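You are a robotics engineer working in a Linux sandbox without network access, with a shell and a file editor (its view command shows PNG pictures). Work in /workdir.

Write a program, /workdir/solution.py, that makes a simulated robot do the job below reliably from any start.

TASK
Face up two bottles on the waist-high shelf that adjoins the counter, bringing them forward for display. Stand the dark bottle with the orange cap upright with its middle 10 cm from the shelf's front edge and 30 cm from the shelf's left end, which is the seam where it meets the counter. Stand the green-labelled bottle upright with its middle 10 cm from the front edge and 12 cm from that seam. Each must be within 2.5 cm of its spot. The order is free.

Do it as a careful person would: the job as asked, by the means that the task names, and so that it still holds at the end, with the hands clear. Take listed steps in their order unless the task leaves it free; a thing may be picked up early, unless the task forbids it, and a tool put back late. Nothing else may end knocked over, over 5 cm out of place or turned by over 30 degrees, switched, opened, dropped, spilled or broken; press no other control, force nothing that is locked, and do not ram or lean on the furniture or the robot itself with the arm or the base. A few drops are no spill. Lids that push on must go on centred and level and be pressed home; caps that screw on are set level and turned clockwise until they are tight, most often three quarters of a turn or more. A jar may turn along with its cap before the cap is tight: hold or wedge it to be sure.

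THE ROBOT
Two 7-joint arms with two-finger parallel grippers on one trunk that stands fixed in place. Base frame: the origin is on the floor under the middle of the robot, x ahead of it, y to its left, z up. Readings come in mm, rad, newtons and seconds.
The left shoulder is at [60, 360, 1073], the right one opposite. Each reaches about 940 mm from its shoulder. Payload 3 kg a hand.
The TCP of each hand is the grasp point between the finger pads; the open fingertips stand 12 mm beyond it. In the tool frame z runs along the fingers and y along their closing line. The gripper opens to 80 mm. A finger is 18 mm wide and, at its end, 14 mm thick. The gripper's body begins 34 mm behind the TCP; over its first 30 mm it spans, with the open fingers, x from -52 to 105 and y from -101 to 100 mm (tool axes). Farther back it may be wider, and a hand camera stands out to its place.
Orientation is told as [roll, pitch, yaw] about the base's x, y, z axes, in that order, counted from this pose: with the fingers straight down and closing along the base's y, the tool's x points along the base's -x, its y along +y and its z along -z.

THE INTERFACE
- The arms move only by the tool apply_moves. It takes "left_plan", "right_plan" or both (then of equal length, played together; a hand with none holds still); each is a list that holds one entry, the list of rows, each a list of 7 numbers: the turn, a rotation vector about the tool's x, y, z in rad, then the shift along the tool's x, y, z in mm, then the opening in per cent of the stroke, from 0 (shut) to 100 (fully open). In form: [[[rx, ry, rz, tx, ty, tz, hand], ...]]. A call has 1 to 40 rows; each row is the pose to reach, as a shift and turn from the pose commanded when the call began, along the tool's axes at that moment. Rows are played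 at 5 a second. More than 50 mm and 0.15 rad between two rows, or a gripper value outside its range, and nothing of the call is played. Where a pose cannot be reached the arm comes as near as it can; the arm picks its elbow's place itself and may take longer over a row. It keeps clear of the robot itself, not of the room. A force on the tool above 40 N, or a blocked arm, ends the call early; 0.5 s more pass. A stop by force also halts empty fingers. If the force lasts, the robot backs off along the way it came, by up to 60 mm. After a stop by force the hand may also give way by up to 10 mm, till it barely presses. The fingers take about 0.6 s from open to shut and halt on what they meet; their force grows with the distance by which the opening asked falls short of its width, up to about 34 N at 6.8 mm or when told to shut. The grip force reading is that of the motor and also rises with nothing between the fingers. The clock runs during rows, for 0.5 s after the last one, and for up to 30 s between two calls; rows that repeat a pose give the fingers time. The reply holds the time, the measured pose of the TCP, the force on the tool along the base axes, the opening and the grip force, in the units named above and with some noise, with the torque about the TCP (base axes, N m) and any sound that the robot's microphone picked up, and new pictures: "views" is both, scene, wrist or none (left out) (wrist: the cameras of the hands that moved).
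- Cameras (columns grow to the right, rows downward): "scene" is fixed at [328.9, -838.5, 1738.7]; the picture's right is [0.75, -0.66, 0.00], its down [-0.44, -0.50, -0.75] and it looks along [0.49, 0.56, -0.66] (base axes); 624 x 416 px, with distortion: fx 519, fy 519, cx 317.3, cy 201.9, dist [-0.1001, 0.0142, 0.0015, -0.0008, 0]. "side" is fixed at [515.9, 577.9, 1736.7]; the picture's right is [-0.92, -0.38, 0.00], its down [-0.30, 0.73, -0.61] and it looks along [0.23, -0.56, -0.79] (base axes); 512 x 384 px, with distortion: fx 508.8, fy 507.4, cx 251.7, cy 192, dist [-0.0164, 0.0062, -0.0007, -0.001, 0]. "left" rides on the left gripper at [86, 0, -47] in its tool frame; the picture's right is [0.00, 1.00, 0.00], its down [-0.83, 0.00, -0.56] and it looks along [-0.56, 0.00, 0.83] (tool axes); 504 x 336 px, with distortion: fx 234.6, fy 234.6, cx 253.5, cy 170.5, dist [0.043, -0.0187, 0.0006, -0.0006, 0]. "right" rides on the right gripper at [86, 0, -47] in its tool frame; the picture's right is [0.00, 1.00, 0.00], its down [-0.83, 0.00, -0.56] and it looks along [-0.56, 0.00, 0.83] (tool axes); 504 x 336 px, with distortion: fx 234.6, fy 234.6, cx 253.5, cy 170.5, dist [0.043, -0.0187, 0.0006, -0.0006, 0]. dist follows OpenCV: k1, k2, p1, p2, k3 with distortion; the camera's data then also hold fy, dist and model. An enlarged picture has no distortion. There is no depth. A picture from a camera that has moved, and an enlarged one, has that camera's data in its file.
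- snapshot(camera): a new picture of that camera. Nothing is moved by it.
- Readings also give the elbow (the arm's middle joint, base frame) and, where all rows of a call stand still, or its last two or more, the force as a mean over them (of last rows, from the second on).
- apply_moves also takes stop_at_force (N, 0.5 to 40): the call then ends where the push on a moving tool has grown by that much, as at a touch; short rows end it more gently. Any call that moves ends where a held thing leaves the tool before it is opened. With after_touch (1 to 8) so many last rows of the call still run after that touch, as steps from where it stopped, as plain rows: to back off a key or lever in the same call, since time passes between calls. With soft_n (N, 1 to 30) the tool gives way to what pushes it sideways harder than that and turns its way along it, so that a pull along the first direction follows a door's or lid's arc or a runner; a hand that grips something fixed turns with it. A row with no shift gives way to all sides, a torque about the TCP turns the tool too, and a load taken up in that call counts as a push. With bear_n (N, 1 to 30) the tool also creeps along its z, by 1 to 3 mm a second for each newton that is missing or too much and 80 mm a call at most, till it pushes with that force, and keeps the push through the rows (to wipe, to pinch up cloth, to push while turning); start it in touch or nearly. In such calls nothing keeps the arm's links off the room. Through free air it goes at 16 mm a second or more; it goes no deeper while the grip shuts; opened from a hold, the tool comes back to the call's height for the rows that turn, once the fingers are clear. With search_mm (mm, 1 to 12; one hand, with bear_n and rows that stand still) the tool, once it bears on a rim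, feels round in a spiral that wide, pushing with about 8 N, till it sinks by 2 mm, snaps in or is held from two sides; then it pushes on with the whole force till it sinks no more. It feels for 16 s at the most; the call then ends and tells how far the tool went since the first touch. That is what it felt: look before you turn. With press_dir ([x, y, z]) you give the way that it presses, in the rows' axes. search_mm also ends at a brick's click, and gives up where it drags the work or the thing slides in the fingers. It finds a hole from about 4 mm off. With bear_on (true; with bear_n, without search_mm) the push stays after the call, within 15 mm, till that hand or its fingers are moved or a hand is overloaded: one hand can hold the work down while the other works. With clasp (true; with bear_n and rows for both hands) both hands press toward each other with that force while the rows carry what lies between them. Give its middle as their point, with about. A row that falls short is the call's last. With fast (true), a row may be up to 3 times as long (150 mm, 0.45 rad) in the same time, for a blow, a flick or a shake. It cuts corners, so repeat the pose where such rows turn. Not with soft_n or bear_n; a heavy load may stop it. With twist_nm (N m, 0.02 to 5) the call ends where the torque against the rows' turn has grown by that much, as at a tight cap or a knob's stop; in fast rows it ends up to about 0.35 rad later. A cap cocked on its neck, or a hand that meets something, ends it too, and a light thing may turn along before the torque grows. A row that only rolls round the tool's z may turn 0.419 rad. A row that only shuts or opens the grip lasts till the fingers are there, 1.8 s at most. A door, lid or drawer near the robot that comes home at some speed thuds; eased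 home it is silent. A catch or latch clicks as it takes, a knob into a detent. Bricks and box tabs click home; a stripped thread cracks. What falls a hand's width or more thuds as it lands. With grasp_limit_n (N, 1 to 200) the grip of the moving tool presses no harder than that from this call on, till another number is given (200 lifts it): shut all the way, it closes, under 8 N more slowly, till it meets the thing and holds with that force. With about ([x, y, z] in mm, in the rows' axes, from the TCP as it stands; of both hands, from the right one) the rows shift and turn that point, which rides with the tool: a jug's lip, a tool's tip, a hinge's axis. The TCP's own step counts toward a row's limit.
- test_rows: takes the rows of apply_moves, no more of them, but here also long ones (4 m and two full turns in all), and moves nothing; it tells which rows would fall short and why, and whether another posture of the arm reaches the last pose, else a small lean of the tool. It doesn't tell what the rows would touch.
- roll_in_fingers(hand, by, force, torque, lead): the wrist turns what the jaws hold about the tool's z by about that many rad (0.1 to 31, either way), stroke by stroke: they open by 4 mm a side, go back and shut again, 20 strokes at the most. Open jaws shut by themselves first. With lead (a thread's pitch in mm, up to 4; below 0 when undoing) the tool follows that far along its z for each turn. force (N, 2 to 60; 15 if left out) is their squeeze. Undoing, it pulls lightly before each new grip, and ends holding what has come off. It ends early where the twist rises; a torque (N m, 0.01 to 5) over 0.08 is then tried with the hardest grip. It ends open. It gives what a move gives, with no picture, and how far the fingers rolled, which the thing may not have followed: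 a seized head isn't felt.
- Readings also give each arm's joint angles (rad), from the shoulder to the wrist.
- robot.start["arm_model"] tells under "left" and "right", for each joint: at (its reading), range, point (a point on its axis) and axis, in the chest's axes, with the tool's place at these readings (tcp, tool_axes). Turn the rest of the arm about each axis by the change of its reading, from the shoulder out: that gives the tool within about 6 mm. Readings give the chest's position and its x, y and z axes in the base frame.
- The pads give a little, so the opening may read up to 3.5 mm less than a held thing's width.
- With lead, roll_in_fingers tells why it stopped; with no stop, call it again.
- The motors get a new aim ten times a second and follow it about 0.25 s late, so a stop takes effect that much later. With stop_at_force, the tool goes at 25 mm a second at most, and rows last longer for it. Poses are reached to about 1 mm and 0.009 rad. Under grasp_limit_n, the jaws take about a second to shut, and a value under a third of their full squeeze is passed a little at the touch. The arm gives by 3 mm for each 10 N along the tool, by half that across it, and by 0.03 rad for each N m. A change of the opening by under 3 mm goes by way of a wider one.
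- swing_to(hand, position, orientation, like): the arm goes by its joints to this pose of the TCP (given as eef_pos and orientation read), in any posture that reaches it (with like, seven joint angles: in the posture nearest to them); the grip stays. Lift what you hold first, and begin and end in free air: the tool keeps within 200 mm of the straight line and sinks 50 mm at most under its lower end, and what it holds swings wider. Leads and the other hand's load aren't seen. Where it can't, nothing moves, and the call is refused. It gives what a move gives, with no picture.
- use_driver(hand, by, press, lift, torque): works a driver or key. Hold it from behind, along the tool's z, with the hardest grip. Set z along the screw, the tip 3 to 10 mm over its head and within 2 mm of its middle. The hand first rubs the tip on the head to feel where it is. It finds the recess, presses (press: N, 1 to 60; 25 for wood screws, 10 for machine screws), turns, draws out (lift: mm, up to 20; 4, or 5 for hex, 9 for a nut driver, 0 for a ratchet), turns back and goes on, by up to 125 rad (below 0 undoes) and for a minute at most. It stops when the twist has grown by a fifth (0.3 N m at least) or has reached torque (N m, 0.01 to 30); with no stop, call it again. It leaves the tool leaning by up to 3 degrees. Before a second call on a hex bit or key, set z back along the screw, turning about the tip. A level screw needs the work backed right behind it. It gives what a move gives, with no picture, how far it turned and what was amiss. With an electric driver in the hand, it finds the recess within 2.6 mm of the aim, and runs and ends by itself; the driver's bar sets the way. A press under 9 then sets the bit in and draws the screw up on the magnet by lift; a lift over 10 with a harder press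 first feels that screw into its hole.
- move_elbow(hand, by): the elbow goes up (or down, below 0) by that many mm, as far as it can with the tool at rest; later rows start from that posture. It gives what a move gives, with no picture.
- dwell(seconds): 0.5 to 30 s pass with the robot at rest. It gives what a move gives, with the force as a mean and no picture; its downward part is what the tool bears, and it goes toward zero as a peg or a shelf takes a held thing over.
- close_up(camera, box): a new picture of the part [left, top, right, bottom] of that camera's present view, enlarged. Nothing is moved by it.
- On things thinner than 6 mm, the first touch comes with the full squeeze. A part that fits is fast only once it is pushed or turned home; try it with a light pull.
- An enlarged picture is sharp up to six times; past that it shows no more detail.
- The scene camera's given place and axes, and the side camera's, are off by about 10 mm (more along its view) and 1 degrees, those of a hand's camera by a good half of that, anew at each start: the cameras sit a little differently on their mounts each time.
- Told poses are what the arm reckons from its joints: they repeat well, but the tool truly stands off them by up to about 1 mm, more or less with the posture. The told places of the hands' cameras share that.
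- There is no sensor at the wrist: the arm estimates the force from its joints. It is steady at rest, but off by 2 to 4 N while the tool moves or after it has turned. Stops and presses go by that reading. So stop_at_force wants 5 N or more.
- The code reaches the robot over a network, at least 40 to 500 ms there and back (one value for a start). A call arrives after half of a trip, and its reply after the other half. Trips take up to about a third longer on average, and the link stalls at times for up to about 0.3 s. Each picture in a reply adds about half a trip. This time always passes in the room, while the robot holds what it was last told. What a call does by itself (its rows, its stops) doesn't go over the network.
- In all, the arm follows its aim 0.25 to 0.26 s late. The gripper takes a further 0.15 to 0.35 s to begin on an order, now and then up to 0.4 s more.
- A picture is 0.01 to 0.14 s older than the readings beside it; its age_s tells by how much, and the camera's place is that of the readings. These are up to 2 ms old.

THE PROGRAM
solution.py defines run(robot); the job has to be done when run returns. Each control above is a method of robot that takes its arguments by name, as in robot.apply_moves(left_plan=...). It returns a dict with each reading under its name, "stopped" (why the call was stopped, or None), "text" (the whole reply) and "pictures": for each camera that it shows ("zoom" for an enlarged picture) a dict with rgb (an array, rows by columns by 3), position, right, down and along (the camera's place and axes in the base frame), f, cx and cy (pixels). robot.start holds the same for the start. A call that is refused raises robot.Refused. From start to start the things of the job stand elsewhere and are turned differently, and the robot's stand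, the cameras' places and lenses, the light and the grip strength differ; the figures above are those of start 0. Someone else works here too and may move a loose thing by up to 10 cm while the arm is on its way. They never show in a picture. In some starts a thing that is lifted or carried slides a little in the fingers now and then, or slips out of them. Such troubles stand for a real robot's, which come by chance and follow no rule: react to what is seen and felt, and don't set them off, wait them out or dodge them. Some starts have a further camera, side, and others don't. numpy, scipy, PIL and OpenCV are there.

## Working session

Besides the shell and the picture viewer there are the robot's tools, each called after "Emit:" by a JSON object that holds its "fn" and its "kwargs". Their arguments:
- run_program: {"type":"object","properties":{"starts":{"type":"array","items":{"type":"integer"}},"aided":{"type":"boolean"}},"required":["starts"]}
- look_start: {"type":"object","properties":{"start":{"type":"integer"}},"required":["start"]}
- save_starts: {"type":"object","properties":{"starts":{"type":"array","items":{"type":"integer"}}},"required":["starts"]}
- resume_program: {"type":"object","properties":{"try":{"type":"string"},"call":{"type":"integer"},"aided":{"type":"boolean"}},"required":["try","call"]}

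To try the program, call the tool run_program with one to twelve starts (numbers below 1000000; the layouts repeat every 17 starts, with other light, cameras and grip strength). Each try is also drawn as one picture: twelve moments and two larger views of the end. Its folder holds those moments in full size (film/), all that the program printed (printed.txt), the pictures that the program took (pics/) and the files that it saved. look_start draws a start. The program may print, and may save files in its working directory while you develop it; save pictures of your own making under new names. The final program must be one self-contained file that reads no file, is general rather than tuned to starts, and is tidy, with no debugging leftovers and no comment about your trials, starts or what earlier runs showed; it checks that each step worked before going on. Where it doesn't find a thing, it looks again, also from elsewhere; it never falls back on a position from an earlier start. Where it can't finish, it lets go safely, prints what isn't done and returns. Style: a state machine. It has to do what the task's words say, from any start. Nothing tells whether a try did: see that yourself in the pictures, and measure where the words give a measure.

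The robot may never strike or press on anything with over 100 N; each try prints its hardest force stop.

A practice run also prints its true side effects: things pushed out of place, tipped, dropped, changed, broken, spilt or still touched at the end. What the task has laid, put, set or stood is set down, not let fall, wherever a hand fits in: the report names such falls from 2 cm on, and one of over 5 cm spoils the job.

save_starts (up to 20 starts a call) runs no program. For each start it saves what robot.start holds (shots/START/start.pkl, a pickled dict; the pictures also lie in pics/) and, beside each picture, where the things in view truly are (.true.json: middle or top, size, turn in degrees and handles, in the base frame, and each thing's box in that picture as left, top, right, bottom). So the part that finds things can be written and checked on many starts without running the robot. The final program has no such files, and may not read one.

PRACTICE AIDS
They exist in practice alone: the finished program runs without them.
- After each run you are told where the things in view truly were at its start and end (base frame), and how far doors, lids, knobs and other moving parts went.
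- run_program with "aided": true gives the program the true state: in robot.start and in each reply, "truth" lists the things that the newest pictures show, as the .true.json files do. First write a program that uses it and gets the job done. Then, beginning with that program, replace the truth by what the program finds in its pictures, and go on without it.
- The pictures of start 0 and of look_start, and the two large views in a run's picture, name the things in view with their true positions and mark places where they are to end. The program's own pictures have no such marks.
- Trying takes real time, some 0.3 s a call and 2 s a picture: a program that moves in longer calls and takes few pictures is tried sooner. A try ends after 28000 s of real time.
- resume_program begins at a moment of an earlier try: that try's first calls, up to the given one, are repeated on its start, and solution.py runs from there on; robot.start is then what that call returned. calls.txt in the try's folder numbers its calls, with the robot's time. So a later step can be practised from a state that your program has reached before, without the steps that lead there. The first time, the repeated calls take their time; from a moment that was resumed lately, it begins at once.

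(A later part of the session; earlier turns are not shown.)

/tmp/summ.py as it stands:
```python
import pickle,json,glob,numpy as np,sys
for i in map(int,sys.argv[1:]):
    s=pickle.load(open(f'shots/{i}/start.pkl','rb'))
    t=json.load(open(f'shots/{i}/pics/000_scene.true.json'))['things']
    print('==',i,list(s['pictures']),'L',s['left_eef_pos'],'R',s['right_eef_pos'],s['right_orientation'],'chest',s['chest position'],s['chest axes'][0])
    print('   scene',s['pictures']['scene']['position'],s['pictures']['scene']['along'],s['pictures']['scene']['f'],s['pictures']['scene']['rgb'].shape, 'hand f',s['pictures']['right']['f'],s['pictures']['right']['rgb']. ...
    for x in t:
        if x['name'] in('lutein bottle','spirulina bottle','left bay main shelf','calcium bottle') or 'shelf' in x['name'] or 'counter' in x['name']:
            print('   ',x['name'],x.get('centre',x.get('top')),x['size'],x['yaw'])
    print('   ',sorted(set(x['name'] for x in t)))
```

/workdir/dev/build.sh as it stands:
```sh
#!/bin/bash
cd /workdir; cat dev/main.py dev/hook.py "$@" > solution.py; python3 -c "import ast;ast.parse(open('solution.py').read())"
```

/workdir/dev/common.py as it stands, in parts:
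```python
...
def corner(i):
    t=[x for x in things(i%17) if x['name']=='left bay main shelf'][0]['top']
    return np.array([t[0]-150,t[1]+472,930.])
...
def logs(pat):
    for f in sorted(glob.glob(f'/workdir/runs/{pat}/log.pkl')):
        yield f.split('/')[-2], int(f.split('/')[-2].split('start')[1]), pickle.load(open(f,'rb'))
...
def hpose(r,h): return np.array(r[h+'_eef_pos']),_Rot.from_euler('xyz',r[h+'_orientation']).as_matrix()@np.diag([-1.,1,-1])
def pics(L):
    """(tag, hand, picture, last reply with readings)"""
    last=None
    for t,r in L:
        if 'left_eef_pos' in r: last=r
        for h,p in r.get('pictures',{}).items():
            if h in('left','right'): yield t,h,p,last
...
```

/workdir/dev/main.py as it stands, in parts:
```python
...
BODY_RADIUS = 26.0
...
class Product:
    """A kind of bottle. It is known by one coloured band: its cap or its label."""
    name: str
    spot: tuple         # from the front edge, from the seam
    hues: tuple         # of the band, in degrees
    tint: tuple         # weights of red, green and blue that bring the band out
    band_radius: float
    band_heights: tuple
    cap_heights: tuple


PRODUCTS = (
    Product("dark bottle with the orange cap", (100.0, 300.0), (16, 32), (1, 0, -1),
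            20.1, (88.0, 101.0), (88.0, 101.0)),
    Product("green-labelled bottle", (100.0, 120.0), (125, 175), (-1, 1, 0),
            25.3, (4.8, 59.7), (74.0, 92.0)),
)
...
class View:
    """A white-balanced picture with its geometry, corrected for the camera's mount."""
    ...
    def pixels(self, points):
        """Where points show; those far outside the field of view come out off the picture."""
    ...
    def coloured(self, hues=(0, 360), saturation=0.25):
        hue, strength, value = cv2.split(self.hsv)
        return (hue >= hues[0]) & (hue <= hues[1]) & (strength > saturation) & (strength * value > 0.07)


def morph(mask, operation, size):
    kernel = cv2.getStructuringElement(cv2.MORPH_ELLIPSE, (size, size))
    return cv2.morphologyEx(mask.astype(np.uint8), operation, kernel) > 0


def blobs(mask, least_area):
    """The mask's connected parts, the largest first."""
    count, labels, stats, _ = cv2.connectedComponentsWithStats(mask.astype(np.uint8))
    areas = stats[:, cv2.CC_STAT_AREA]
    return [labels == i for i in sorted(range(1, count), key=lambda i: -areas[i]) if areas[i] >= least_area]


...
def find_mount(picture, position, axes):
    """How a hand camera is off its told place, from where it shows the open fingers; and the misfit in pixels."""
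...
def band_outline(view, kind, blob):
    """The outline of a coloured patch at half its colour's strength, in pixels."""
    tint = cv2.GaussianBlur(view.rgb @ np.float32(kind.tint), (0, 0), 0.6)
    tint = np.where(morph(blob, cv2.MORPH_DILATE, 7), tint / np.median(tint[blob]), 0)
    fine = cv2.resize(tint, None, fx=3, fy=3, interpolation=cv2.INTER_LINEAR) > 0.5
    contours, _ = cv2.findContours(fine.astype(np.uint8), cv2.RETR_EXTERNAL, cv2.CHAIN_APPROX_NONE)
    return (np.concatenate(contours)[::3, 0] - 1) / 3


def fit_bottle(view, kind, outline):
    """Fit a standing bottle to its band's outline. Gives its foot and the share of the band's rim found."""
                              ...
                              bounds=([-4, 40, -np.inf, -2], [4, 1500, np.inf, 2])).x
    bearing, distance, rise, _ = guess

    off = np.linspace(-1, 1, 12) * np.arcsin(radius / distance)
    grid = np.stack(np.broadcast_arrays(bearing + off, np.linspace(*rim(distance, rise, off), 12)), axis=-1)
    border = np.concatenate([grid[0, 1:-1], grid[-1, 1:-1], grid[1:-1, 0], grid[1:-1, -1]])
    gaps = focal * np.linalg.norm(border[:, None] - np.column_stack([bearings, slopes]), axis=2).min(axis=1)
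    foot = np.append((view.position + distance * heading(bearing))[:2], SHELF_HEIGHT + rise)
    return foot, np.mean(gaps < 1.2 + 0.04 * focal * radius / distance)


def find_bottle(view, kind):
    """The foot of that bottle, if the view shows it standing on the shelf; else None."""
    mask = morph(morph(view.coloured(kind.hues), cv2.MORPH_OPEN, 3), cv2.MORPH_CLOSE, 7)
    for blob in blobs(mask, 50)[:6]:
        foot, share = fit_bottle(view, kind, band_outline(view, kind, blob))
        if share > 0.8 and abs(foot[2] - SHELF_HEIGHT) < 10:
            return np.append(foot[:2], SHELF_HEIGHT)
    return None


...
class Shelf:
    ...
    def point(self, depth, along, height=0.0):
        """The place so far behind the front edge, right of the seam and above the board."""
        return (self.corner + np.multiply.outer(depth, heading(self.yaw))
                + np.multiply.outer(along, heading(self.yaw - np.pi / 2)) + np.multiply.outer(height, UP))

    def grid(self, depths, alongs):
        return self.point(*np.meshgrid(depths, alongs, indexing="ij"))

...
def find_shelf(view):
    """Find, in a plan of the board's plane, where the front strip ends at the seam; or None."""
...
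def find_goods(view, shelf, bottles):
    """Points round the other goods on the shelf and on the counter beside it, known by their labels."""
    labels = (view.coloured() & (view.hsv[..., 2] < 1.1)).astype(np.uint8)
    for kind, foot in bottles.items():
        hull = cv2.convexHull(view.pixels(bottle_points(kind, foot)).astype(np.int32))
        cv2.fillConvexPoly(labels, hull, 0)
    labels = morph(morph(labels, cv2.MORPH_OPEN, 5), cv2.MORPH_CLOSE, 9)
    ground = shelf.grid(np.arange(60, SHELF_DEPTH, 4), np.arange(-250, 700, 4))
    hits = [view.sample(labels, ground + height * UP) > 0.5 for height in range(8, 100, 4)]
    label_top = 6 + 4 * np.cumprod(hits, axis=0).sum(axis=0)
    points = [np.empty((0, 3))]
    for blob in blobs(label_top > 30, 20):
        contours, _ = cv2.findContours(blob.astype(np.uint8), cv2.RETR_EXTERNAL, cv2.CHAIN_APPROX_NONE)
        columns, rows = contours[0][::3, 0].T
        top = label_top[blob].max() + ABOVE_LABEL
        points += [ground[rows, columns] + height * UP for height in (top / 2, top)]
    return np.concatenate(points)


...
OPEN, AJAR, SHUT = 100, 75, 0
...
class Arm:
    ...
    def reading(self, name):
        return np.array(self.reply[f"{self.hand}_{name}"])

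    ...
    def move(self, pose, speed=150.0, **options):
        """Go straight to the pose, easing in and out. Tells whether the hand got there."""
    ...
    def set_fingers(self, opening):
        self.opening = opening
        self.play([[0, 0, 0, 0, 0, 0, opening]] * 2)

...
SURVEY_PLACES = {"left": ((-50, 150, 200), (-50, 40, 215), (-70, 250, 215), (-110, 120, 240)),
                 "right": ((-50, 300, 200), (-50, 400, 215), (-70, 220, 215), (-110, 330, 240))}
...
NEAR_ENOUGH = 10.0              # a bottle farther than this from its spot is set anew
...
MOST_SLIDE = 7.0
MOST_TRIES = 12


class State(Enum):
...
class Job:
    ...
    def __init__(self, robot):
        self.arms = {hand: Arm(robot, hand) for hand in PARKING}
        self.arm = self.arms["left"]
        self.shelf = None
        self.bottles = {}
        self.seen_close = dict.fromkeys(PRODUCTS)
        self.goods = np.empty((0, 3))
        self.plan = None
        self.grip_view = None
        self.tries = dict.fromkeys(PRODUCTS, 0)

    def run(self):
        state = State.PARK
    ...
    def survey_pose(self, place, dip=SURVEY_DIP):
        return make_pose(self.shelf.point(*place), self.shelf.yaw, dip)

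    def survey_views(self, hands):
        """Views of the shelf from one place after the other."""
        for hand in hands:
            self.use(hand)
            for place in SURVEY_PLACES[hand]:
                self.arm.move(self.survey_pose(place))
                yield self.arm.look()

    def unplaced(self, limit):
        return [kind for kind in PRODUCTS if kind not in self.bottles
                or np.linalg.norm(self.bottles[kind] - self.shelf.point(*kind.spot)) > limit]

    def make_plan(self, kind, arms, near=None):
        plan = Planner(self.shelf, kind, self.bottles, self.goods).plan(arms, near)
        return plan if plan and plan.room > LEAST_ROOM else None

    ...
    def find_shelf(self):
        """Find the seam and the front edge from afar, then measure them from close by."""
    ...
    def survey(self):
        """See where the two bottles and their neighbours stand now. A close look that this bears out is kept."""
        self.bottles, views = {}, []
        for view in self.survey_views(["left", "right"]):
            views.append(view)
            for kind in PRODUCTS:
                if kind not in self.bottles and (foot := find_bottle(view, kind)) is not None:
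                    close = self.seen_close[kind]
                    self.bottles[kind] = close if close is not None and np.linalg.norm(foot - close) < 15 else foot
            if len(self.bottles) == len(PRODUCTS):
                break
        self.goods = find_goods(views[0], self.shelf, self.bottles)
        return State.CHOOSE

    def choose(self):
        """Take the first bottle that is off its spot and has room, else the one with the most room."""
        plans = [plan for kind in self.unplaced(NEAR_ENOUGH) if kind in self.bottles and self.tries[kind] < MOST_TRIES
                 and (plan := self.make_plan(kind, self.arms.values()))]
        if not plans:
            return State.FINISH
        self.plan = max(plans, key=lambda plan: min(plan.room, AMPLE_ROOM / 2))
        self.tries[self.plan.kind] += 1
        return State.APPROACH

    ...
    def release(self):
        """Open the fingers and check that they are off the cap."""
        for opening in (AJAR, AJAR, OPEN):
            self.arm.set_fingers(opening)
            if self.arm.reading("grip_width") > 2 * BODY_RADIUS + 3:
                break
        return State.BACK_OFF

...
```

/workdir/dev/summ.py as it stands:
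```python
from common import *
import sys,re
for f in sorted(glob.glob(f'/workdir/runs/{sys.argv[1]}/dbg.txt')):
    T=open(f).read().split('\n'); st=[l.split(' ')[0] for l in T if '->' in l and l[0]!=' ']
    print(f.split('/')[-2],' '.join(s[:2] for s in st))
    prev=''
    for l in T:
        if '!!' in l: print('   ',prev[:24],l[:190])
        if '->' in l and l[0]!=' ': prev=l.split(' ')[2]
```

Emit:
{"fn": "run_program", "kwargs": {"starts": [144,139,138,149,142]}}

```text
start 144: the program ran to its end; ended at 165 s after 114 calls; force stops 0; side effects: none; picture: runs/009_start144/film.png
truly, at the start (base frame, mm): lutein bottle middle [910.0, -51.0, 979.0], turned -110.0 degrees; left bay main shelf top [810.0, -232.0, 930.0], turned -90.0 degrees; spirulina bottle middle [924.0, 185.0, 974.0], turned -75.0 degrees; bottle cap middle [495.0, 320.0, 1016.0], turned -90.0 degrees; bottle cap middle [600.0, 360.0, 1008.0], turned -110.0 degrees; calcium bottle middle [495.0, 320.0, 976.0], turned -90.0 degrees; bottle cap middle [510.0, 470.0, 1036.0], turned -80.0 degrees; vitamin bottle middle [600.0, 360.0, 971.0], turned -110.0 degrees; collagen bottle middle [510.0, 470.0, 987.0], turned -80.0 degrees; price card middle [697.0, -268.0, 930.0], turned -89.0 degrees; fish oil bottle middle [485.0, 580.0, 975.0], turned -70.0 degrees; price card middle [690.0, -78.0, 930.0], turned -86.0 degrees; price card middle [692.0, 510.0, 930.0], turned -92.0 degrees; iron bottle middle [590.0, 610.0, 985.0], turned -50.0 degrees; price card middle [696.0, 121.0, 930.0], turned -88.0 degrees; bottle cap middle [822.0, -472.0, 1032.0], turned -95.0 degrees
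truly, at the end (base frame, mm): lutein bottle middle [754.0, -68.0, 979.0], turned -110.0 degrees; left bay main shelf top [810.0, -232.0, 930.0], turned -90.0 degrees; spirulina bottle middle [761.0, 113.0, 974.0], turned -75.0 degrees; bottle cap middle [495.0, 320.0, 1016.0], turned -90.0 degrees; bottle cap middle [510.0, 470.0, 1036.0], turned -80.0 degrees; calcium bottle middle [495.0, 320.0, 976.0], turned -90.0 degrees; bottle cap middle [600.0, 360.0, 1008.0], turned -110.0 degrees; vitamin bottle middle [600.0, 360.0, 971.0], turned -110.0 degrees; price card middle [696.0, -508.0, 930.0], turned -92.0 degrees; price card middle [692.0, 510.0, 930.0], turned -92.0 degrees; price card middle [697.0, -268.0, 930.0], turned -89.0 degrees; bottle cap middle [822.0, -472.0, 1032.0], turned -95.0 degrees; iron bottle middle [822.0, -472.0, 985.0], turned -95.0 degrees; price card middle [696.0, 121.0, 930.0], turned -88.0 degrees

start 139: the program ran to its end; ended at 198 s after 107 calls; force stops 0; side effects: none; picture: runs/009_start139/film.png
truly, at the start (base frame, mm): lutein bottle middle [923.0, 70.0, 979.0], turned 1.0 degrees; left bay main shelf top [810.0, -182.0, 930.0], turned -90.0 degrees; spirulina bottle middle [924.0, 235.0, 974.0], turned -75.0 degrees; bottle cap middle [495.0, 370.0, 1016.0], turned -90.0 degrees; calcium bottle middle [495.0, 370.0, 976.0], turned -90.0 degrees; bottle cap middle [600.0, 410.0, 1008.0], turned -110.0 degrees; vitamin bottle middle [600.0, 410.0, 971.0], turned -110.0 degrees; bottle cap middle [510.0, 520.0, 1036.0], turned -80.0 degrees; price card middle [697.0, -218.0, 930.0], turned -89.0 degrees; collagen bottle middle [510.0, 520.0, 987.0], turned -80.0 degrees; price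 card middle [696.0, 171.0, 930.0], turned -88.0 degrees; price card middle [690.0, -28.0, 930.0], turned -86.0 degrees; bottle cap middle [822.0, -422.0, 1032.0], turned -95.0 degrees; bottle cap middle [485.0, 630.0, 1017.0], turned -70.0 degrees; price card middle [696.0, -458.0, 930.0], turned -92.0 degrees; iron bottle middle [822.0, -422.0, 985.0], turned -95.0 degrees
truly, at the end (base frame, mm): lutein bottle middle [760.0, -16.0, 979.0], turned 1.0 degrees; left bay main shelf top [810.0, -182.0, 930.0], turned -90.0 degrees; spirulina bottle middle [761.0, 164.0, 974.0], turned -75.0 degrees; bottle cap middle [495.0, 370.0, 1016.0], turned -90.0 degrees; bottle cap middle [510.0, 520.0, 1036.0], turned -80.0 degrees; calcium bottle middle [495.0, 370.0, 976.0], turned -90.0 degrees; bottle cap middle [600.0, 410.0, 1008.0], turned -110.0 degrees; collagen bottle middle [510.0, 520.0, 987.0], turned -80.0 degrees; vitamin bottle middle [600.0, 410.0, 971.0], turned -110.0 degrees; bottle cap middle [485.0, 630.0, 1017.0], turned -70.0 degrees; fish oil bottle middle [485.0, 630.0, 975.0], turned -70.0 degrees; bottle cap middle [590.0, 660.0, 1032.0], turned -50.0 degrees; price card middle [696.0, -458.0, 930.0], turned -92.0 degrees; iron bottle middle [590.0, 660.0, 985.0], turned -50.0 degrees; price card middle [692.0, 560.0, 930.0], turned -92.0 degrees; bottle cap middle [822.0, -422.0, 1032.0], turned -95.0 degrees

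start 138: the program ran to its end; ended at 181 s after 115 calls; force stops 0; side effects: none; picture: runs/009_start138/film.png
truly, at the start (base frame, mm): lutein bottle middle [913.0, -99.0, 979.0], turned 116.0 degrees; left bay main shelf top [810.0, -332.0, 930.0], turned -90.0 degrees; spirulina bottle middle [924.0, 85.0, 974.0], turned -75.0 degrees; bottle cap middle [495.0, 220.0, 1016.0], turned -90.0 degrees; bottle cap middle [600.0, 260.0, 1008.0], turned -110.0 degrees; calcium bottle middle [495.0, 220.0, 976.0], turned -90.0 degrees; vitamin bottle middle [600.0, 260.0, 971.0], turned -110.0 degrees; bottle cap middle [510.0, 370.0, 1036.0], turned -80.0 degrees; collagen bottle middle [510.0, 370.0, 987.0], turned -80.0 degrees; price card middle [696.0, 21.0, 930.0], turned -88.0 degrees; price card middle [690.0, -178.0, 930.0], turned -86.0 degrees; bottle cap middle [485.0, 480.0, 1017.0], turned -70.0 degrees; price card middle [697.0, -368.0, 930.0], turned -89.0 degrees; price card middle [692.0, 410.0, 930.0], turned -92.0 degrees; bottle cap middle [590.0, 510.0, 1032.0], turned -50.0 degrees; fish oil bottle middle [485.0, 480.0, 975.0], turned -70.0 degrees
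truly, at the end (base frame, mm): lutein bottle middle [761.0, -163.0, 979.0], turned 116.0 degrees; left bay main shelf top [810.0, -332.0, 930.0], turned -90.0 degrees; spirulina bottle middle [761.0, 17.0, 974.0], turned -75.0 degrees; bottle cap middle [510.0, 370.0, 1036.0], turned -80.0 degrees; collagen bottle middle [510.0, 370.0, 987.0], turned -80.0 degrees; bottle cap middle [495.0, 220.0, 1016.0], turned -90.0 degrees; bottle cap middle [600.0, 260.0, 1008.0], turned -110.0 degrees; calcium bottle middle [495.0, 220.0, 976.0], turned -90.0 degrees; iron bottle middle [590.0, 510.0, 985.0], turned -50.0 degrees; vitamin bottle middle [600.0, 260.0, 971.0], turned -110.0 degrees; price card middle [692.0, 410.0, 930.0], turned -92.0 degrees; price card middle [697.0, -368.0, 930.0], turned -89.0 degrees; price card middle [692.0, 570.0, 930.0], turned -89.0 degrees; price card middle [696.0, -608.0, 930.0], turned -92.0 degrees; price card middle [690.0, -178.0, 930.0], turned -86.0 degrees; bottle cap middle [822.0, -572.0, 1032.0], turned -95.0 degrees

start 149: the program ran to its end; ended at 214 s after 123 calls; force stops 0; side effects: none; picture: runs/009_start149/film.png
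truly, at the start (base frame, mm): lutein bottle middle [978.0, 163.0, 979.0], turned 143.0 degrees; left bay main shelf top [860.0, -132.0, 930.0], turned -90.0 degrees; spirulina bottle middle [974.0, 285.0, 974.0], turned -75.0 degrees; bottle cap middle [545.0, 420.0, 1016.0], turned -90.0 degrees; calcium bottle middle [545.0, 420.0, 976.0], turned -90.0 degrees; bottle cap middle [560.0, 570.0, 1036.0], turned -80.0 degrees; bottle cap middle [650.0, 460.0, 1008.0], turned -110.0 degrees; vitamin bottle middle [650.0, 460.0, 971.0], turned -110.0 degrees; collagen bottle middle [560.0, 570.0, 987.0], turned -80.0 degrees; price card middle [747.0, -168.0, 930.0], turned -88.0 degrees; price card middle [741.0, 22.0, 930.0], turned -86.0 degrees; bottle cap middle [535.0, 680.0, 1017.0], turned -70.0 degrees; price card middle [746.0, 221.0, 930.0], turned -88.0 degrees; fish oil bottle middle [535.0, 680.0, 975.0], turned -70.0 degrees
truly, at the end (base frame, mm): lutein bottle middle [804.0, 36.0, 979.0], turned 143.0 degrees; left bay main shelf top [860.0, -132.0, 930.0], turned -90.0 degrees; spirulina bottle middle [810.0, 216.0, 974.0], turned -75.0 degrees; bottle cap middle [545.0, 420.0, 1016.0], turned -90.0 degrees; calcium bottle middle [545.0, 420.0, 976.0], turned -90.0 degrees; bottle cap middle [560.0, 570.0, 1036.0], turned -80.0 degrees; bottle cap middle [650.0, 460.0, 1008.0], turned -110.0 degrees; collagen bottle middle [560.0, 570.0, 987.0], turned -80.0 degrees; vitamin bottle middle [650.0, 460.0, 971.0], turned -110.0 degrees; bottle cap middle [535.0, 680.0, 1017.0], turned -70.0 degrees; fish oil bottle middle [535.0, 680.0, 975.0], turned -70.0 degrees; price card middle [746.0, -408.0, 930.0], turned -92.0 degrees; bottle cap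 middle [640.0, 710.0, 1032.0], turned -50.0 degrees; price card middle [746.0, 221.0, 930.0], turned -88.0 degrees; iron bottle middle [640.0, 710.0, 985.0], turned -50.0 degrees; bottle cap middle [810.0, 216.0, 1013.0], turned -75.0 degrees

start 142: the program ran to its end; ended at 142 s after 77 calls; force stops 0; side effects: none; picture: runs/009_start142/film.png
truly, at the start (base frame, mm): lutein bottle middle [924.0, -26.0, 979.0], turned 6.0 degrees; left bay main shelf top [810.0, -282.0, 930.0], turned -90.0 degrees; spirulina bottle middle [924.0, 135.0, 974.0], turned -75.0 degrees; bottle cap middle [600.0, 310.0, 1008.0], turned -110.0 degrees; bottle cap middle [495.0, 270.0, 1016.0], turned -90.0 degrees; vitamin bottle middle [600.0, 310.0, 971.0], turned -110.0 degrees; bottle cap middle [510.0, 420.0, 1036.0], turned -80.0 degrees; calcium bottle middle [495.0, 270.0, 976.0], turned -90.0 degrees; collagen bottle middle [510.0, 420.0, 987.0], turned -80.0 degrees; price card middle [697.0, -318.0, 930.0], turned -89.0 degrees; price card middle [692.0, 460.0, 930.0], turned -92.0 degrees; price card middle [696.0, 71.0, 930.0], turned -88.0 degrees; bottle cap middle [590.0, 560.0, 1032.0], turned -50.0 degrees; bottle cap middle [485.0, 530.0, 1017.0], turned -70.0 degrees; bottle cap middle [918.0, 270.0, 1032.0], turned -77.0 degrees; fish oil bottle middle [485.0, 530.0, 975.0], turned -70.0 degrees
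truly, at the end (base frame, mm): lutein bottle middle [758.0, -116.0, 979.0], turned 5.0 degrees; left bay main shelf top [810.0, -282.0, 930.0], turned -90.0 degrees; spirulina bottle middle [837.0, 104.0, 974.0], turned -75.0 degrees; bottle cap middle [510.0, 420.0, 1036.0], turned -80.0 degrees; bottle cap middle [495.0, 270.0, 1016.0], turned -90.0 degrees; collagen bottle middle [510.0, 420.0, 987.0], turned -80.0 degrees; bottle cap middle [485.0, 530.0, 1017.0], turned -70.0 degrees; bottle cap middle [600.0, 310.0, 1008.0], turned -110.0 degrees; calcium bottle middle [495.0, 270.0, 976.0], turned -90.0 degrees; fish oil bottle middle [485.0, 530.0, 975.0], turned -70.0 degrees; bottle cap middle [590.0, 560.0, 1032.0], turned -50.0 degrees; vitamin bottle middle [600.0, 310.0, 971.0], turned -110.0 degrees; iron bottle middle [590.0, 560.0, 985.0], turned -50.0 degrees; price card middle [692.0, 460.0, 930.0], turned -92.0 degrees; price card middle [697.0, -318.0, 930.0], turned -89.0 degrees; price card middle [696.0, -558.0, 930.0], turned -92.0 degrees
Not done: the green-labelled bottle was not seen standing on its spot.
```

```bash
cd /workdir/dev; python3 summ.py '009*' | cut -c1-200; for d in ../runs/009*; do echo $d; grep CASE $d/dbg.txt;  sed -n '/^REAL/,$p' $d/dbg.txt | grep -E '^(SURVEY|APPROACH|BACK)' | sed 's/array//g; s/  */ /g; s/, 930. *//g' | cut -c1-170; done
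```

```text
009_start138 PA FI SU SU CH AP GR LI CA SE RE BA WI SU CH PA FI SU CH AP BA WI SU CH AP GR LI CA SE RE BA WI SU CH AP GR LI CA SE RE BA WI SU CH FI
009_start139 PA FI SU SU CH AP GR LI CA SE RE BA WI SU CH PA FI SU CH AP GR LI CA SE RE BA WI SU CH AP BA WI SU CH AP GR LI CA SE RE BA WI SU CH FI
009_start142 PA FI SU SU CH AP GR LI CA SE RE BA WI SU CH PA FI SU CH AP GR LI CA SE RE BA WI SU CH FI
009_start144 PA FI SU SU CH AP GR LI CA SE RE BA WI SU CH PA FI SU CH AP BA WI SU CH AP GR LI CA SE RE BA WI SU CH AP GR LI CA SE RE BA WI SU CH FI
    SET_DOWN     152.6 l [757.5, 112.9, 1014.6] F [-2.0, 0.2, -1.6] w 40.4 elb 1321.8 !! ["stopped in row 11 (left hand): the force on the tool changed by as much as was asked; the commanded pose now 
009_start149 PA FI SU SU CH AP GR LI CA SE RE BA WI SU CH AP GR LI CA SE RE BA WI SU CH PA FI SU CH AP BA WI SU CH AP GR LI CA SE RE BA WI SU CH AP GR LI CA SE RE BA WI SU CH FI
    CARRY     42.1 l [962.3, 96.5, 1040.8] F [-2.4, -1.2, -3.1] w 40.3 elb 1079.0 !! ['left hand out of reach, approached as far as the arm can: row 5 (row 5: the arm is stretched; short by 8.0 mm and
../runs/009_start138
CASE 0 (-50, -60) 2
SURVEY -> CHOOSE ({'dark': ([910.3, -98.9]), 'gree': ([925.5, 85.8])}, 122) cpu 0.1
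APPROACH -> BACK_OFF (({'dark': ([910.3, -98.9]), 'gree': ([925.5, 85.8])}, 122), 'dark', 'right', ([ 908.3, -99.3, 1025.5, 10.1, 46. ]), 1.0, 2, 'room 14.0 spare 35.7') 
BACK_OFF -> WITHDRAW [862.8 -36.7 930. ] cpu 0.0
SURVEY -> CHOOSE ({'dark': ([862.8, -36.7]), 'gree': ([925., 86.])}, 112) cpu 0.1
APPROACH -> GRIP (({'dark': ([860.8, -40. ]), 'gree': ([925., 86.])}, 112), 'dark', 'left', ([ 858.9, -39.5, 1025.5, -14.9, 46. ]), 1.0, 2, 'room 14.0 spare 28.5') cpu 0.
BACK_OFF -> WITHDRAW [ 760.4 -163.1 930. ] cpu 0.0
SURVEY -> CHOOSE ({'dark': ([ 760.4, -163.1]), 'gree': ([924.8, 86.3])}, 116) cpu 0.1
APPROACH -> GRIP (({'dark': ([ 760.4, -163.1]), 'gree': ([923.6, 83.9])}, 116), 'gree', 'left', ([ 921.7, 83.7, 1014. , 5.1, 46. ]), 1.0, 2, 'room 14.0 spare 11.3') cpu 0
BACK_OFF -> WITHDRAW [760.4 16.6 930. ] cpu 0.0
SURVEY -> CHOOSE ({'dark': ([ 760.4, -163.1]), 'gree': ([760.4, 16.6])}, 116) cpu 0.1
../runs/009_start139
CASE 1 (-70, -55) 1
SURVEY -> CHOOSE ({'dark': ([912.2, 71.4]), 'gree': ([918.2, 232.2])}, 158) cpu 0.1
APPROACH -> GRIP (({'dark': ([921.9, 71.1]), 'gree': ([918.2, 232.2])}, 158), 'dark', 'left', ([ 919.9, 71.4, 1025.5, -10.3, 46. ]), 1.0, 2, 'room 14.0 spare 15.8') cpu 0
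BACK_OFF -> WITHDRAW [760.8 -15.3 930. ] cpu 0.0
SURVEY -> CHOOSE ({'dark': ([760.8, -15.3]), 'gree': ([918.2, 232.2])}, 154) cpu 0.2
APPROACH -> BACK_OFF (({'dark': ([760.8, -15.3]), 'gree': ([918.2, 232.2])}, 154), 'gree', 'left', ([ 916.2, 232.3, 1014. , -5.3, 46. ]), 2.0, 3, 'room 1.3 spare 58.6') c
BACK_OFF -> WITHDRAW None cpu 0.1
SURVEY -> CHOOSE ({'dark': ([760.8, -15.3]), 'gree': ([845.8, 284.8])}, 110) cpu 0.1
APPROACH -> GRIP (({'dark': ([760.8, -15.3]), 'gree': ([848.9, 288. ])}, 110), 'gree', 'left', ([ 846.9, 288.1, 1014. , -5.3, 46. ]), 1.0, 2, 'room 14.0 spare 134.2') cpu
BACK_OFF -> WITHDRAW [760. 164.3 930. ] cpu 0.0
SURVEY -> CHOOSE ({'dark': ([760.8, -15.3]), 'gree': ([760. , 164.3])}, 110) cpu 0.1
../runs/009_start142
CASE 1 (-85, 30) 0
SURVEY -> CHOOSE ({'dark': ([917.4, -26.1]), 'gree': ([922.7, 133.7])}, 146) cpu 0.1
APPROACH -> GRIP (({'dark': ([925.8, -24.5]), 'gree': ([922.7, 133.7])}, 146), 'dark', 'right', ([ 923.8, -24.9, 1025.5, 9.8, 34. ]), 1.0, 2, 'room 13.3 spare 10.8') cpu 
BACK_OFF -> WITHDRAW [ 758.8 -115.1 930. ] cpu 0.0
SURVEY -> CHOOSE ({'dark': ([ 758.8, -115.1]), 'gree': ([922.7, 133.7])}, 150) cpu 0.1
../runs/009_start144
CASE 0 (-95, 10) 1
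SURVEY -> CHOOSE ({'dark': ([899.2, -49.4]), 'gree': ([917.5, 181.9])}, 148) cpu 0.1
APPROACH -> BACK_OFF (({'dark': ([899.2, -49.4]), 'gree': ([917.5, 181.9])}, 148), 'dark', 'left', ([ 897.4, -48.5, 1025.5, -25.4, 30. ]), 1.0, 2, 'room 14.0 spare 9.1') 
BACK_OFF -> WITHDRAW [800.7 -58.4 930. ] cpu 0.1
SURVEY -> CHOOSE ({'dark': ([800.7, -58.4]), 'gree': ([917.5, 182.3])}, 114) cpu 0.1
APPROACH -> GRIP (({'dark': ([805.6, -57.1]), 'gree': ([917.5, 182.3])}, 114), 'dark', 'right', ([ 803.7, -57.6, 1025.5, 14.6, 46. ]), 1.0, 2, 'room 14.0 spare 119.9') cp
BACK_OFF -> WITHDRAW [756.7 -67.5 930. ] cpu 0.0
SURVEY -> CHOOSE ({'dark': ([756.7, -67.5]), 'gree': ([917.8, 182.2])}, 112) cpu 0.1
APPROACH -> GRIP (({'dark': ([756.7, -67.5]), 'gree': ([922.6, 184.8])}, 112), 'gree', 'left', ([ 920.7, 184.3, 1014. , 14.6, 42. ]), 1.0, 2, 'room 11.9 spare 41.4') cpu 
BACK_OFF -> WITHDRAW [758.6 113.2 930. ] cpu 0.1
SURVEY -> CHOOSE ({'dark': ([756.7, -67.5]), 'gree': ([758.6, 113.2])}, 114) cpu 0.1
../runs/009_start149
CASE 0 (0, 95) 0
SURVEY -> CHOOSE ({'dark': ([963. , 164.8]), 'gree': ([967.9, 285.1])}, 110) cpu 0.1
APPROACH -> BACK_OFF (({'dark': ([963. , 164.8]), 'gree': ([967.9, 285.1])}, 110), 'dark', 'left', ([ 961. , 164.9, 1025.5, -5.3, 38. ]), 1.0, 2, 'room 14.0 spare 12.8') 
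BACK_OFF -> WITHDRAW [964.3 68.4 930. ] cpu 0.0
SURVEY -> CHOOSE ({'dark': ([947.4, 75.1]), 'gree': ([967.7, 285.4])}, 108) cpu 0.1
APPROACH -> GRIP (({'dark': ([962.8, 70.5]), 'gree': ([967.7, 285.4])}, 108), 'dark', 'left', ([ 954.9, 72. , 1025.5, -10.3, 26. ]), 1.0, 2, 'room 14.0 spare 1.6') cpu 0.
BACK_OFF -> WITHDRAW [808.8 35.4 930. ] cpu 0.0
SURVEY -> CHOOSE ({'dark': ([808.8, 35.4]), 'gree': ([967.3, 285.5])}, 108) cpu 0.1
APPROACH -> GRIP (({'dark': ([808.8, 35.4]), 'gree': ([972.5, 284.8])}, 108), 'gree', 'left', ([ 970.5, 284.5, 1014. , 9.7, 42. ]), 1.0, 2, 'room 14.0 spare 13.9') cpu 0.
BACK_OFF -> WITHDRAW [807.8 216.3 930. ] cpu 0.0
SURVEY -> CHOOSE ({'dark': ([808.8, 35.4]), 'gree': ([807.8, 216.3])}, 108) cpu 0.1
```

```bash
cd /workdir/dev; python3 - <<'E'
s=open('main.py').read()
def rep(a,b):
    global s
    assert s.count(a)==1,(s.count(a),a)
    s=s.replace(a,b)
rep('''            for place in SURVEY_PLACES[hand]:
                self.arm.move(self.survey_pose(place))
''','''            for place in np.roll(SURVEY_PLACES[hand], -self.impasses, axis=0):
                self.arm.move(self.survey_pose(place))
''')
rep("        self.tries = dict.fromkeys(PRODUCTS, 0)\n","        self.tries = dict.fromkeys(PRODUCTS, 0)\n        self.impasses = 0\n")
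rep('''        """Take the first bottle that is off its spot and has room, else the one with the most room."""
        plans = [plan for kind in self.unplaced(NEAR_ENOUGH) if kind in self.bottles and self.tries[kind] < MOST_TRIES
                 and (plan := self.make_plan(kind, self.arms.values()))]
        if not plans:
            return State.FINISH
''','''        """Pick a bottle that is off its spot and has room round it. If none has, survey from another place."""
        wanted = [kind for kind in self.unplaced(NEAR_ENOUGH) if self.tries[kind] < MOST_TRIES]
        plans = [plan for kind in wanted if kind in self.bottles and (plan := self.make_plan(kind, self.arms.values()))]
        if not plans:
            self.impasses += 1
            return State.SURVEY if wanted and self.impasses < MOST_IMPASSES else State.FINISH
''')
rep("MOST_TRIES = 12\n","MOST_TRIES = 12\nMOST_IMPASSES = 4\n")
rep("np.linalg.norm(foot - close) < 15","np.linalg.norm(foot - close) < 18")
rep('''        """Open the fingers and check that they are off the cap."""
        for opening in (AJAR, AJAR, OPEN):
            self.arm.set_fingers(opening)
            if self.arm.reading("grip_width") > 2 * BODY_RADIUS + 3:
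                break
''','''        """Open the fingers till they are off the cap. Empty ones stay shut, as they might push the bottle over."""
        for opening in (AJAR, AJAR, OPEN):
            if 10 < self.arm.reading("grip_width") < 2 * BODY_RADIUS + 3:
                self.arm.set_fingers(opening)
''')
rep("        cv2.fillConvexPoly(labels, hull, 0)\n","        cv2.fillConvexPoly(labels, hull, 0)\n        cv2.polylines(labels, [hull], True, 0, 4)\n")
open('main.py','w').write(s)
E
cat > marg.py <<'E'
from common import *
import main as V, sys
rng=np.random.default_rng(0); aug=int(sys.argv[2])
def degrade(p):
    if not aug: return p
    a=np.float32(p['rgb'])/255; a=cv2.GaussianBlur(a,(0,0),rng.uniform(.3,.8))
    g=a.mean(2,keepdims=True); a=np.clip(g+(a-g)*rng.uniform(.85,1.15),0,1)
    a=a**rng.uniform(.9,1.1)*rng.uniform(.6,1.35)*rng.uniform(.9,1.1,3)+rng.normal(0,.01,a.shape)
    return {**p,'rgb':np.clip(a*255,0,255).astype(np.uint8)}
R={}
for d,i,L in logs(sys.argv[1]):
    M={};first=True;fl=[]
    for t,h,p,r in pics(L):
        if t=='start': continue
        pos,ax=hpose(r,h); dip=np.degrees(np.arcsin(-ax[2,2])); p=degrade(p)
        if first:
            first=False; s=V.find_shelf(V.View(p)); R.setdefault('rough',[]).append((s.corner-corner(i))[:2] if s else [np.nan]*2)
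        if abs(dip-54)<1 and r[h+'_grip_width']>79:
            M[h],e=V.find_mount(p,pos,ax); R.setdefault('misfit',[]).append([e if e<9 else np.nan])
            if e>.6: fl.append(('mount',h,round(float(e),2)))
        if h not in M: continue
        v=V.View(p,M[h])
        if t.startswith('find_shelf') and dip>60:
            s=V.find_shelf(v); R.setdefault('shelf',[]).append(np.r_[(s.corner-corner(i))[:2],(s.point(100,300)-corner(i))[:2]-[100,-300]] if s else [np.nan]*4)
        if t.startswith(('survey','approach','back_off')) and abs(dip-54)>1:
            for k in V.PRODUCTS:
                m=V.morph(V.morph(v.coloured(k.hues),cv2.MORPH_OPEN,3),cv2.MORPH_CLOSE,7)
                c=[(*V.fit_bottle(v,k,V.band_outline(v,k,b)),b) for b in V.blobs(m,50)[:6]]
                c.sort(key=lambda x:-x[1]+abs(x[0][2]-930)/100)
                tag=t.split(':')[0]+' '+k.name[:4]
                if not t.startswith('survey'):
                    if not c or abs((c[0][0]-pos)@ax[:,1])>25: continue
                if not c: fl.append((tag,'none')); continue
                f,sh,b=c[0]; R.setdefault(tag,[]).append([sh,f[2]-930,*np.median(v.hsv[b],0)])
                if sh<=.85 or abs(f[2]-930)>7: fl.append((tag,r['time_s'],round(float(sh),2),round(float(f[2]-930),1)))
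                for f,sh,b in c[1:]:
                    if sh>.65 and abs(f[2]-930)<15: fl.append(('rival',tag,f.round().tolist(),round(float(sh),2)))
    if fl: print(d,fl[:6])
for k,v in R.items(): v=np.array(v,float); print(k,len(v),'nan',np.isnan(v[:,0]).sum(),'min',np.nanmin(v,0),'max',np.nanmax(v,0))
E
(OMP_NUM_THREADS=1 python3 marg.py '00[789]*' 0 > /tmp/x/m1 & OMP_NUM_THREADS=1 python3 marg.py '00[789]*' 1 > /tmp/x/m2; wait); cat /tmp/x/m1; echo; cat /tmp/x/m2
```

```text
007_start101 [('approach dark', 55.9, 0.25, -25.3)]
007_start102 [('approach dark', 51.8, 0.25, -15.4)]
007_start103 [('approach dark', 67.9, 0.25, -25.6)]
007_start104 [('approach dark', 65.7, 0.25, -19.8)]
007_start12 [('mount', 'left', 0.71), ('approach gree', 20.8, 0.2, -36.5)]
007_start15 [('mount', 'left', 1.43)]
008_start119 [('approach gree', 31.8, 0.05, -0.1)]
008_start132 [('mount', 'left', 0.62), ('approach dark', 450.6, 0.28, -40.3)]
009_start144 [('approach gree', 72.5, 0.12, -0.1)]
rough 19 nan 0 min [-18.06 -17.7 ] max [10.95 -0.89]
misfit 44 nan 0 min [0.1] max [1.43]
shelf 41 nan 0 min [-4.03 -7.08 -4.94 -7.51] max [ 3.07 -2.88  3.53 -2.52]
survey dark 105 nan 0 min [ 0.88 -1.22 22.85  0.51  0.65] max [ 1.    0.01 24.89  0.62  1.02]
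survey gree 105 nan 0 min [  0.93  -1.26 147.12   0.32   0.44] max [  1.     0.08 153.14   0.38   0.72]
approach dark 129 nan 0 min [  0.25 -40.33  17.13   0.55   0.3 ] max [ 1.    1.07 24.85  0.68  1.03]
approach gree 78 nan 0 min [  0.05 -36.51 149.23   0.32   0.42] max [  1.     0.83 172.34   0.47   0.7 ]
back_off dark 9 nan 0 min [ 1.   -1.47 22.8   0.58  0.63] max [ 1.   -0.11 24.96  0.66  0.93]
back_off gree 6 nan 0 min [  0.95  -1.14 148.75   0.35   0.4 ] max [  1.     0.27 153.01   0.4    0.54]

007_start102 [('approach dark', 75.3, 0.25, -24.4)]
007_start105 [('approach dark', 90.0, 0.25, -18.1)]
007_start11 [('approach dark', 63.2, 0.25, -18.7), ('survey gree', 86.8, 0.78, -0.6)]
007_start12 [('mount', 'left', 0.71), ('approach gree', 20.8, 0.12, -48.2)]
007_start15 [('mount', 'left', 1.43)]
008_start120 [('mount', 'left', 1.21)]
008_start124 [('approach dark', 115.0, 0.17, -4.4), ('survey gree', 136.5, 0.85, -0.7)]
008_start132 [('mount', 'left', 0.62), ('approach dark', 450.6, 0.3, -51.2), ('approach dark', 463.1, 0.25, -50.8)]
009_start138 [('approach dark', 145.7, 0.25, -9.9), ('survey gree', 176.5, 0.7, -0.7)]
009_start144 [('approach dark', 132.1, 0.25, -25.5)]
009_start149 [('survey gree', 209.8, 0.72, -0.6)]
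rough 19 nan 0 min [-18.05 -17.6 ] max [10.95 -0.91]
misfit 44 nan 0 min [0.07] max [1.43]
shelf 41 nan 0 min [-3.99 -6.97 -4.94 -7.46] max [ 3.26 -2.54  2.9  -2.06]
survey dark 105 nan 0 min [ 0.93 -1.19 21.95  0.47  0.63] max [ 1.    0.24 25.85  0.67  1.04]
survey gree 105 nan 0 min [  0.7   -1.09 147.07   0.31   0.4 ] max [  1.     0.74 153.84   0.42   0.74]
approach dark 132 nan 0 min [  0.17 -51.18  17.75   0.41   0.28] max [ 1.    1.06 25.73  0.73  1.08]
approach gree 76 nan 0 min [  0.12 -48.19 148.13   0.32   0.42] max [  1.     0.95 170.66   0.52   0.67]
back_off dark 9 nan 0 min [ 1.   -1.5  22.73  0.57  0.61] max [ 1.   -0.14 25.09  0.67  0.93]
back_off gree 6 nan 0 min [  0.95  -1.15 149.34   0.33   0.44] max [  1.     0.32 153.08   0.47   0.54]
```

```bash
cd /workdir/dev; cat > t3.py <<'E'
import sys; sys.argv=['','none','1']
exec(open('marg.py').read())
ims=[];n=0
for d,i,L in logs('00[789]*'):
    P=list(pics(L)); c=[(p,r) for t,h,p,r in P if t.startswith('find_shelf')][1]; M,_=V.find_mount(c[0],*hpose(c[1],'left'))
    p0=[p for t,h,p,r in P if t.startswith('survey')][-1]
    for _ in range(6):
        p=degrade(p0); v=V.View(p,M); k=V.PRODUCTS[1]; n+=1
        m=V.morph(V.morph(v.coloured(k.hues),cv2.MORPH_OPEN,3),cv2.MORPH_CLOSE,7); b=V.blobs(m,50)[0]; o=V.band_outline(v,k,b); f,sh=V.fit_bottle(v,k,o)
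        if sh<.85:
            x,y=(o.mean(0)-40).astype(int); im=cv2.resize(np.ascontiguousarray(p['rgb'][y:y+80,x:x+80,::-1]),None,fx=3,fy=3,interpolation=0)
            for q in o: cv2.circle(im,tuple(map(int,(q-[x,y])*3+1)),1,(0,0,255),-1)
            im=np.ascontiguousarray(im[::-1,::-1]); cv2.putText(im,'%d %.2f'%(i,sh),(3,14),0,.5,(255,0,0)); ims.append(im)
print(len(ims),n); ims and grid(ims[:12],6)
E
python3 t3.py
```

```text
10 114
```

View /workdir/pics/t.png

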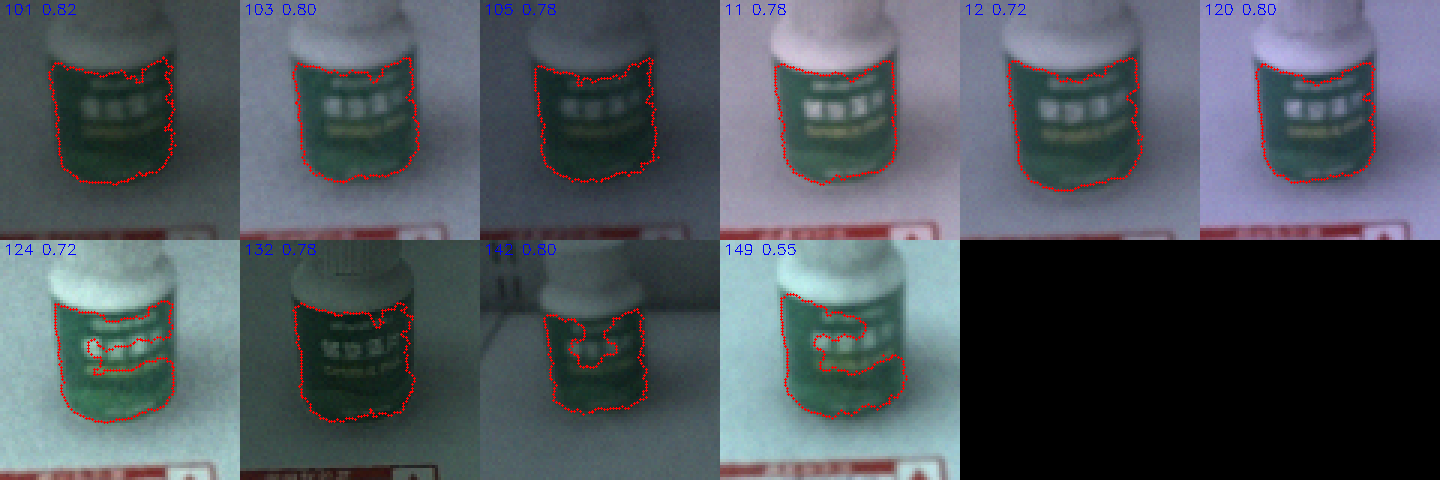

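```bash
cd /workdir/dev; cat > ev3.py <<'E'
from common import *
import main as V
res={}
for d,i,L in logs('00[45]*'):
    M={}
    for h in('left','right'):
        g=[V.find_mount(r['pictures'][h],*hpose(r,h)) for t,r in L if h in r['pictures'] and r[h+'_grip_width']>79]
        M[h]=min(g,key=lambda x:x[1])[0]
    for t,r in L:
        if t not in('edge','look120','look55'): continue
        for h,p in r['pictures'].items():
            v=V.View(p,M[h])
            for k,nm in zip(V.PRODUCTS,('lutein bottle','spirulina bottle')):
                T=[x for x in r['truth'] if x['name']==nm]
                if not T: continue
                T=np.array(T[0]['centre'][:2]+[930])
                if t[:3] in('loo',) and abs(T[1]-r[h+'_eef_pos'][1])>40: nm+=' other'
                f=V.find_bottle(v,k)
                res.setdefault((t,nm),[]).append((f-T)[:2] if f is not None else np.full(2,np.nan))
for k,v in sorted(res.items()): v=np.array(v); print(k,len(v),'miss',np.isnan(v[:,0]).sum(),'mean',np.nanmean(v,0),'sd',np.nanstd(v,0),'max',np.nanmax(abs(v),0))
E
python3 ev3.py 2>/dev/null; cp main.py main_v2.py; python3 - <<'E'
s=open('main.py').read()
def rep(a,b):
    global s
    assert s.count(a)==1,(s.count(a),a)
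    s=s.replace(a,b)
rep("    tint: tuple ","    saturation: float   # the least that counts\n    tint: tuple ")
rep("(16, 32), (1","(16, 32), 0.25, (1"); rep("(125, 175), (-1","(115, 175), 0.17, (-1")
rep("view.coloured(kind.hues)","view.coloured(kind.hues, kind.saturation)")
rep("    tint = np.where(morph(blob, cv2.MORPH_DILATE, 7), tint / np.median(tint[blob]), 0)\n",
    "    tint = np.where(morph(blob, cv2.MORPH_DILATE, 7), tint / np.median(tint[blob]), 0)\n    tint = cv2.morphologyEx(tint, cv2.MORPH_CLOSE, disc(7))\n")
rep('''def morph(mask, operation, size):
    kernel = cv2.getStructuringElement(cv2.MORPH_ELLIPSE, (size, size))
    return cv2.morphologyEx(mask.astype(np.uint8), operation, kernel) > 0
''','''def disc(size):
    return cv2.getStructuringElement(cv2.MORPH_ELLIPSE, (size, size))


def morph(mask, operation, size):
    return cv2.morphologyEx(mask.astype(np.uint8), operation, disc(size)) > 0
''')
rep("gaps < 1.2 + 0.04","gaps < 1.6 + 0.04")
rep("The outline of a coloured patch at half its colour's strength, in pixels.","The outline of a coloured patch at half its colour's strength, with the print on it filled in, in pixels.")
open('main.py','w').write(s)
E
sed -i 's/coloured(k.hues)/coloured(k.hues,k.saturation)/' marg.py t3.py; echo; python3 ev3.py 2>/dev/null; python3 t3.py; (OMP_NUM_THREADS=1 python3 marg.py '00[789]*' 0 > /tmp/x/m1 & OMP_NUM_THREADS=1 python3 marg.py '00[789]*' 1 > /tmp/x/m2; wait); cat /tmp/x/m1 /tmp/x/m2 | grep -E 'survey|rival|back'
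```

```text
('edge', 'lutein bottle') 8 miss 0 mean [-3.36  0.93] sd [3.43 2.47] max [6.69 5.28]
('edge', 'spirulina bottle') 8 miss 0 mean [-1.04  0.04] sd [3.12 1.74] max [5.11 3.49]
('look120', 'lutein bottle') 12 miss 0 mean [-1.06  0.64] sd [1.78 0.51] max [4.31 1.22]
('look120', 'lutein bottle other') 12 miss 12 mean [nan nan] sd [nan nan] max [nan nan]
('look120', 'spirulina bottle') 12 miss 0 mean [ 0.65 -0.02] sd [2.7  0.81] max [8.47 2.23]
('look120', 'spirulina bottle other') 12 miss 1 mean [0.65 1.78] sd [1.23 1.41] max [2.24 4.19]
('look55', 'lutein bottle') 12 miss 0 mean [-1.45  0.12] sd [1.32 0.66] max [3.59 1.33]
('look55', 'lutein bottle other') 12 miss 12 mean [nan nan] sd [nan nan] max [nan nan]
('look55', 'spirulina bottle') 12 miss 0 mean [-0.29  0.16] sd [1.08 0.38] max [2.57 0.86]
('look55', 'spirulina bottle other') 12 miss 11 mean [0.58 0.37] sd [0. 0.] max [0.58 0.37]

('edge', 'lutein bottle') 8 miss 0 mean [-3.36  0.93] sd [3.43 2.47] max [6.69 5.28]
('edge', 'spirulina bottle') 8 miss 0 mean [-1.62 -0.03] sd [2.87 1.75] max [4.58 3.58]
('look120', 'lutein bottle') 12 miss 0 mean [-1.13  0.64] sd [1.8  0.51] max [4.49 1.22]
('look120', 'lutein bottle other') 12 miss 12 mean [nan nan] sd [nan nan] max [nan nan]
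('look120', 'spirulina bottle') 12 miss 0 mean [ 0.17 -0.06] sd [2.2 0.8] max [6.26 2.22]
('look120', 'spirulina bottle other') 12 miss 1 mean [0.39 1.58] sd [1.25 1.38] max [1.86 4.03]
('look55', 'lutein bottle') 12 miss 0 mean [-1.5   0.12] sd [1.31 0.66] max [3.59 1.33]
('look55', 'lutein bottle other') 12 miss 12 mean [nan nan] sd [nan nan] max [nan nan]
('look55', 'spirulina bottle') 12 miss 0 mean [-0.34  0.13] sd [1.12 0.38] max [2.7  0.81]
('look55', 'spirulina bottle other') 12 miss 11 mean [0.4 0.4] sd [0. 0.] max [0.4 0.4]
0 114
survey dark 105 nan 0 min [ 0.88 -1.22 22.85  0.51  0.65] max [ 1.    1.03 24.89  0.62  1.02]
survey gree 105 nan 0 min [  0.95  -1.03 144.72   0.29   0.44] max [  1.     0.31 153.45   0.36   0.74]
back_off dark 9 nan 0 min [ 1.   -1.48 22.8   0.58  0.63] max [ 1.   -0.11 24.96  0.66  0.93]
back_off gree 6 nan 0 min [  1.    -1.07 147.83   0.34   0.42] max [  1.     0.27 152.4    0.4    0.55]
survey dark 105 nan 0 min [ 0.9  -1.19 21.95  0.47  0.63] max [ 1.    0.24 25.85  0.67  1.04]
survey gree 105 nan 0 min [  0.93  -0.75 145.48   0.26   0.41] max [  1.     0.78 154.04   0.41   0.75]
back_off dark 9 nan 0 min [ 1.   -1.51 22.73  0.57  0.61] max [ 1.   -0.14 25.09  0.67  0.93]
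back_off gree 6 nan 0 min [  1.    -1.   148.17   0.32   0.45] max [  1.     0.44 152.59   0.46   0.55]
```

```bash
cd /workdir/dev; ./build.sh
```

```text
(no output)
```

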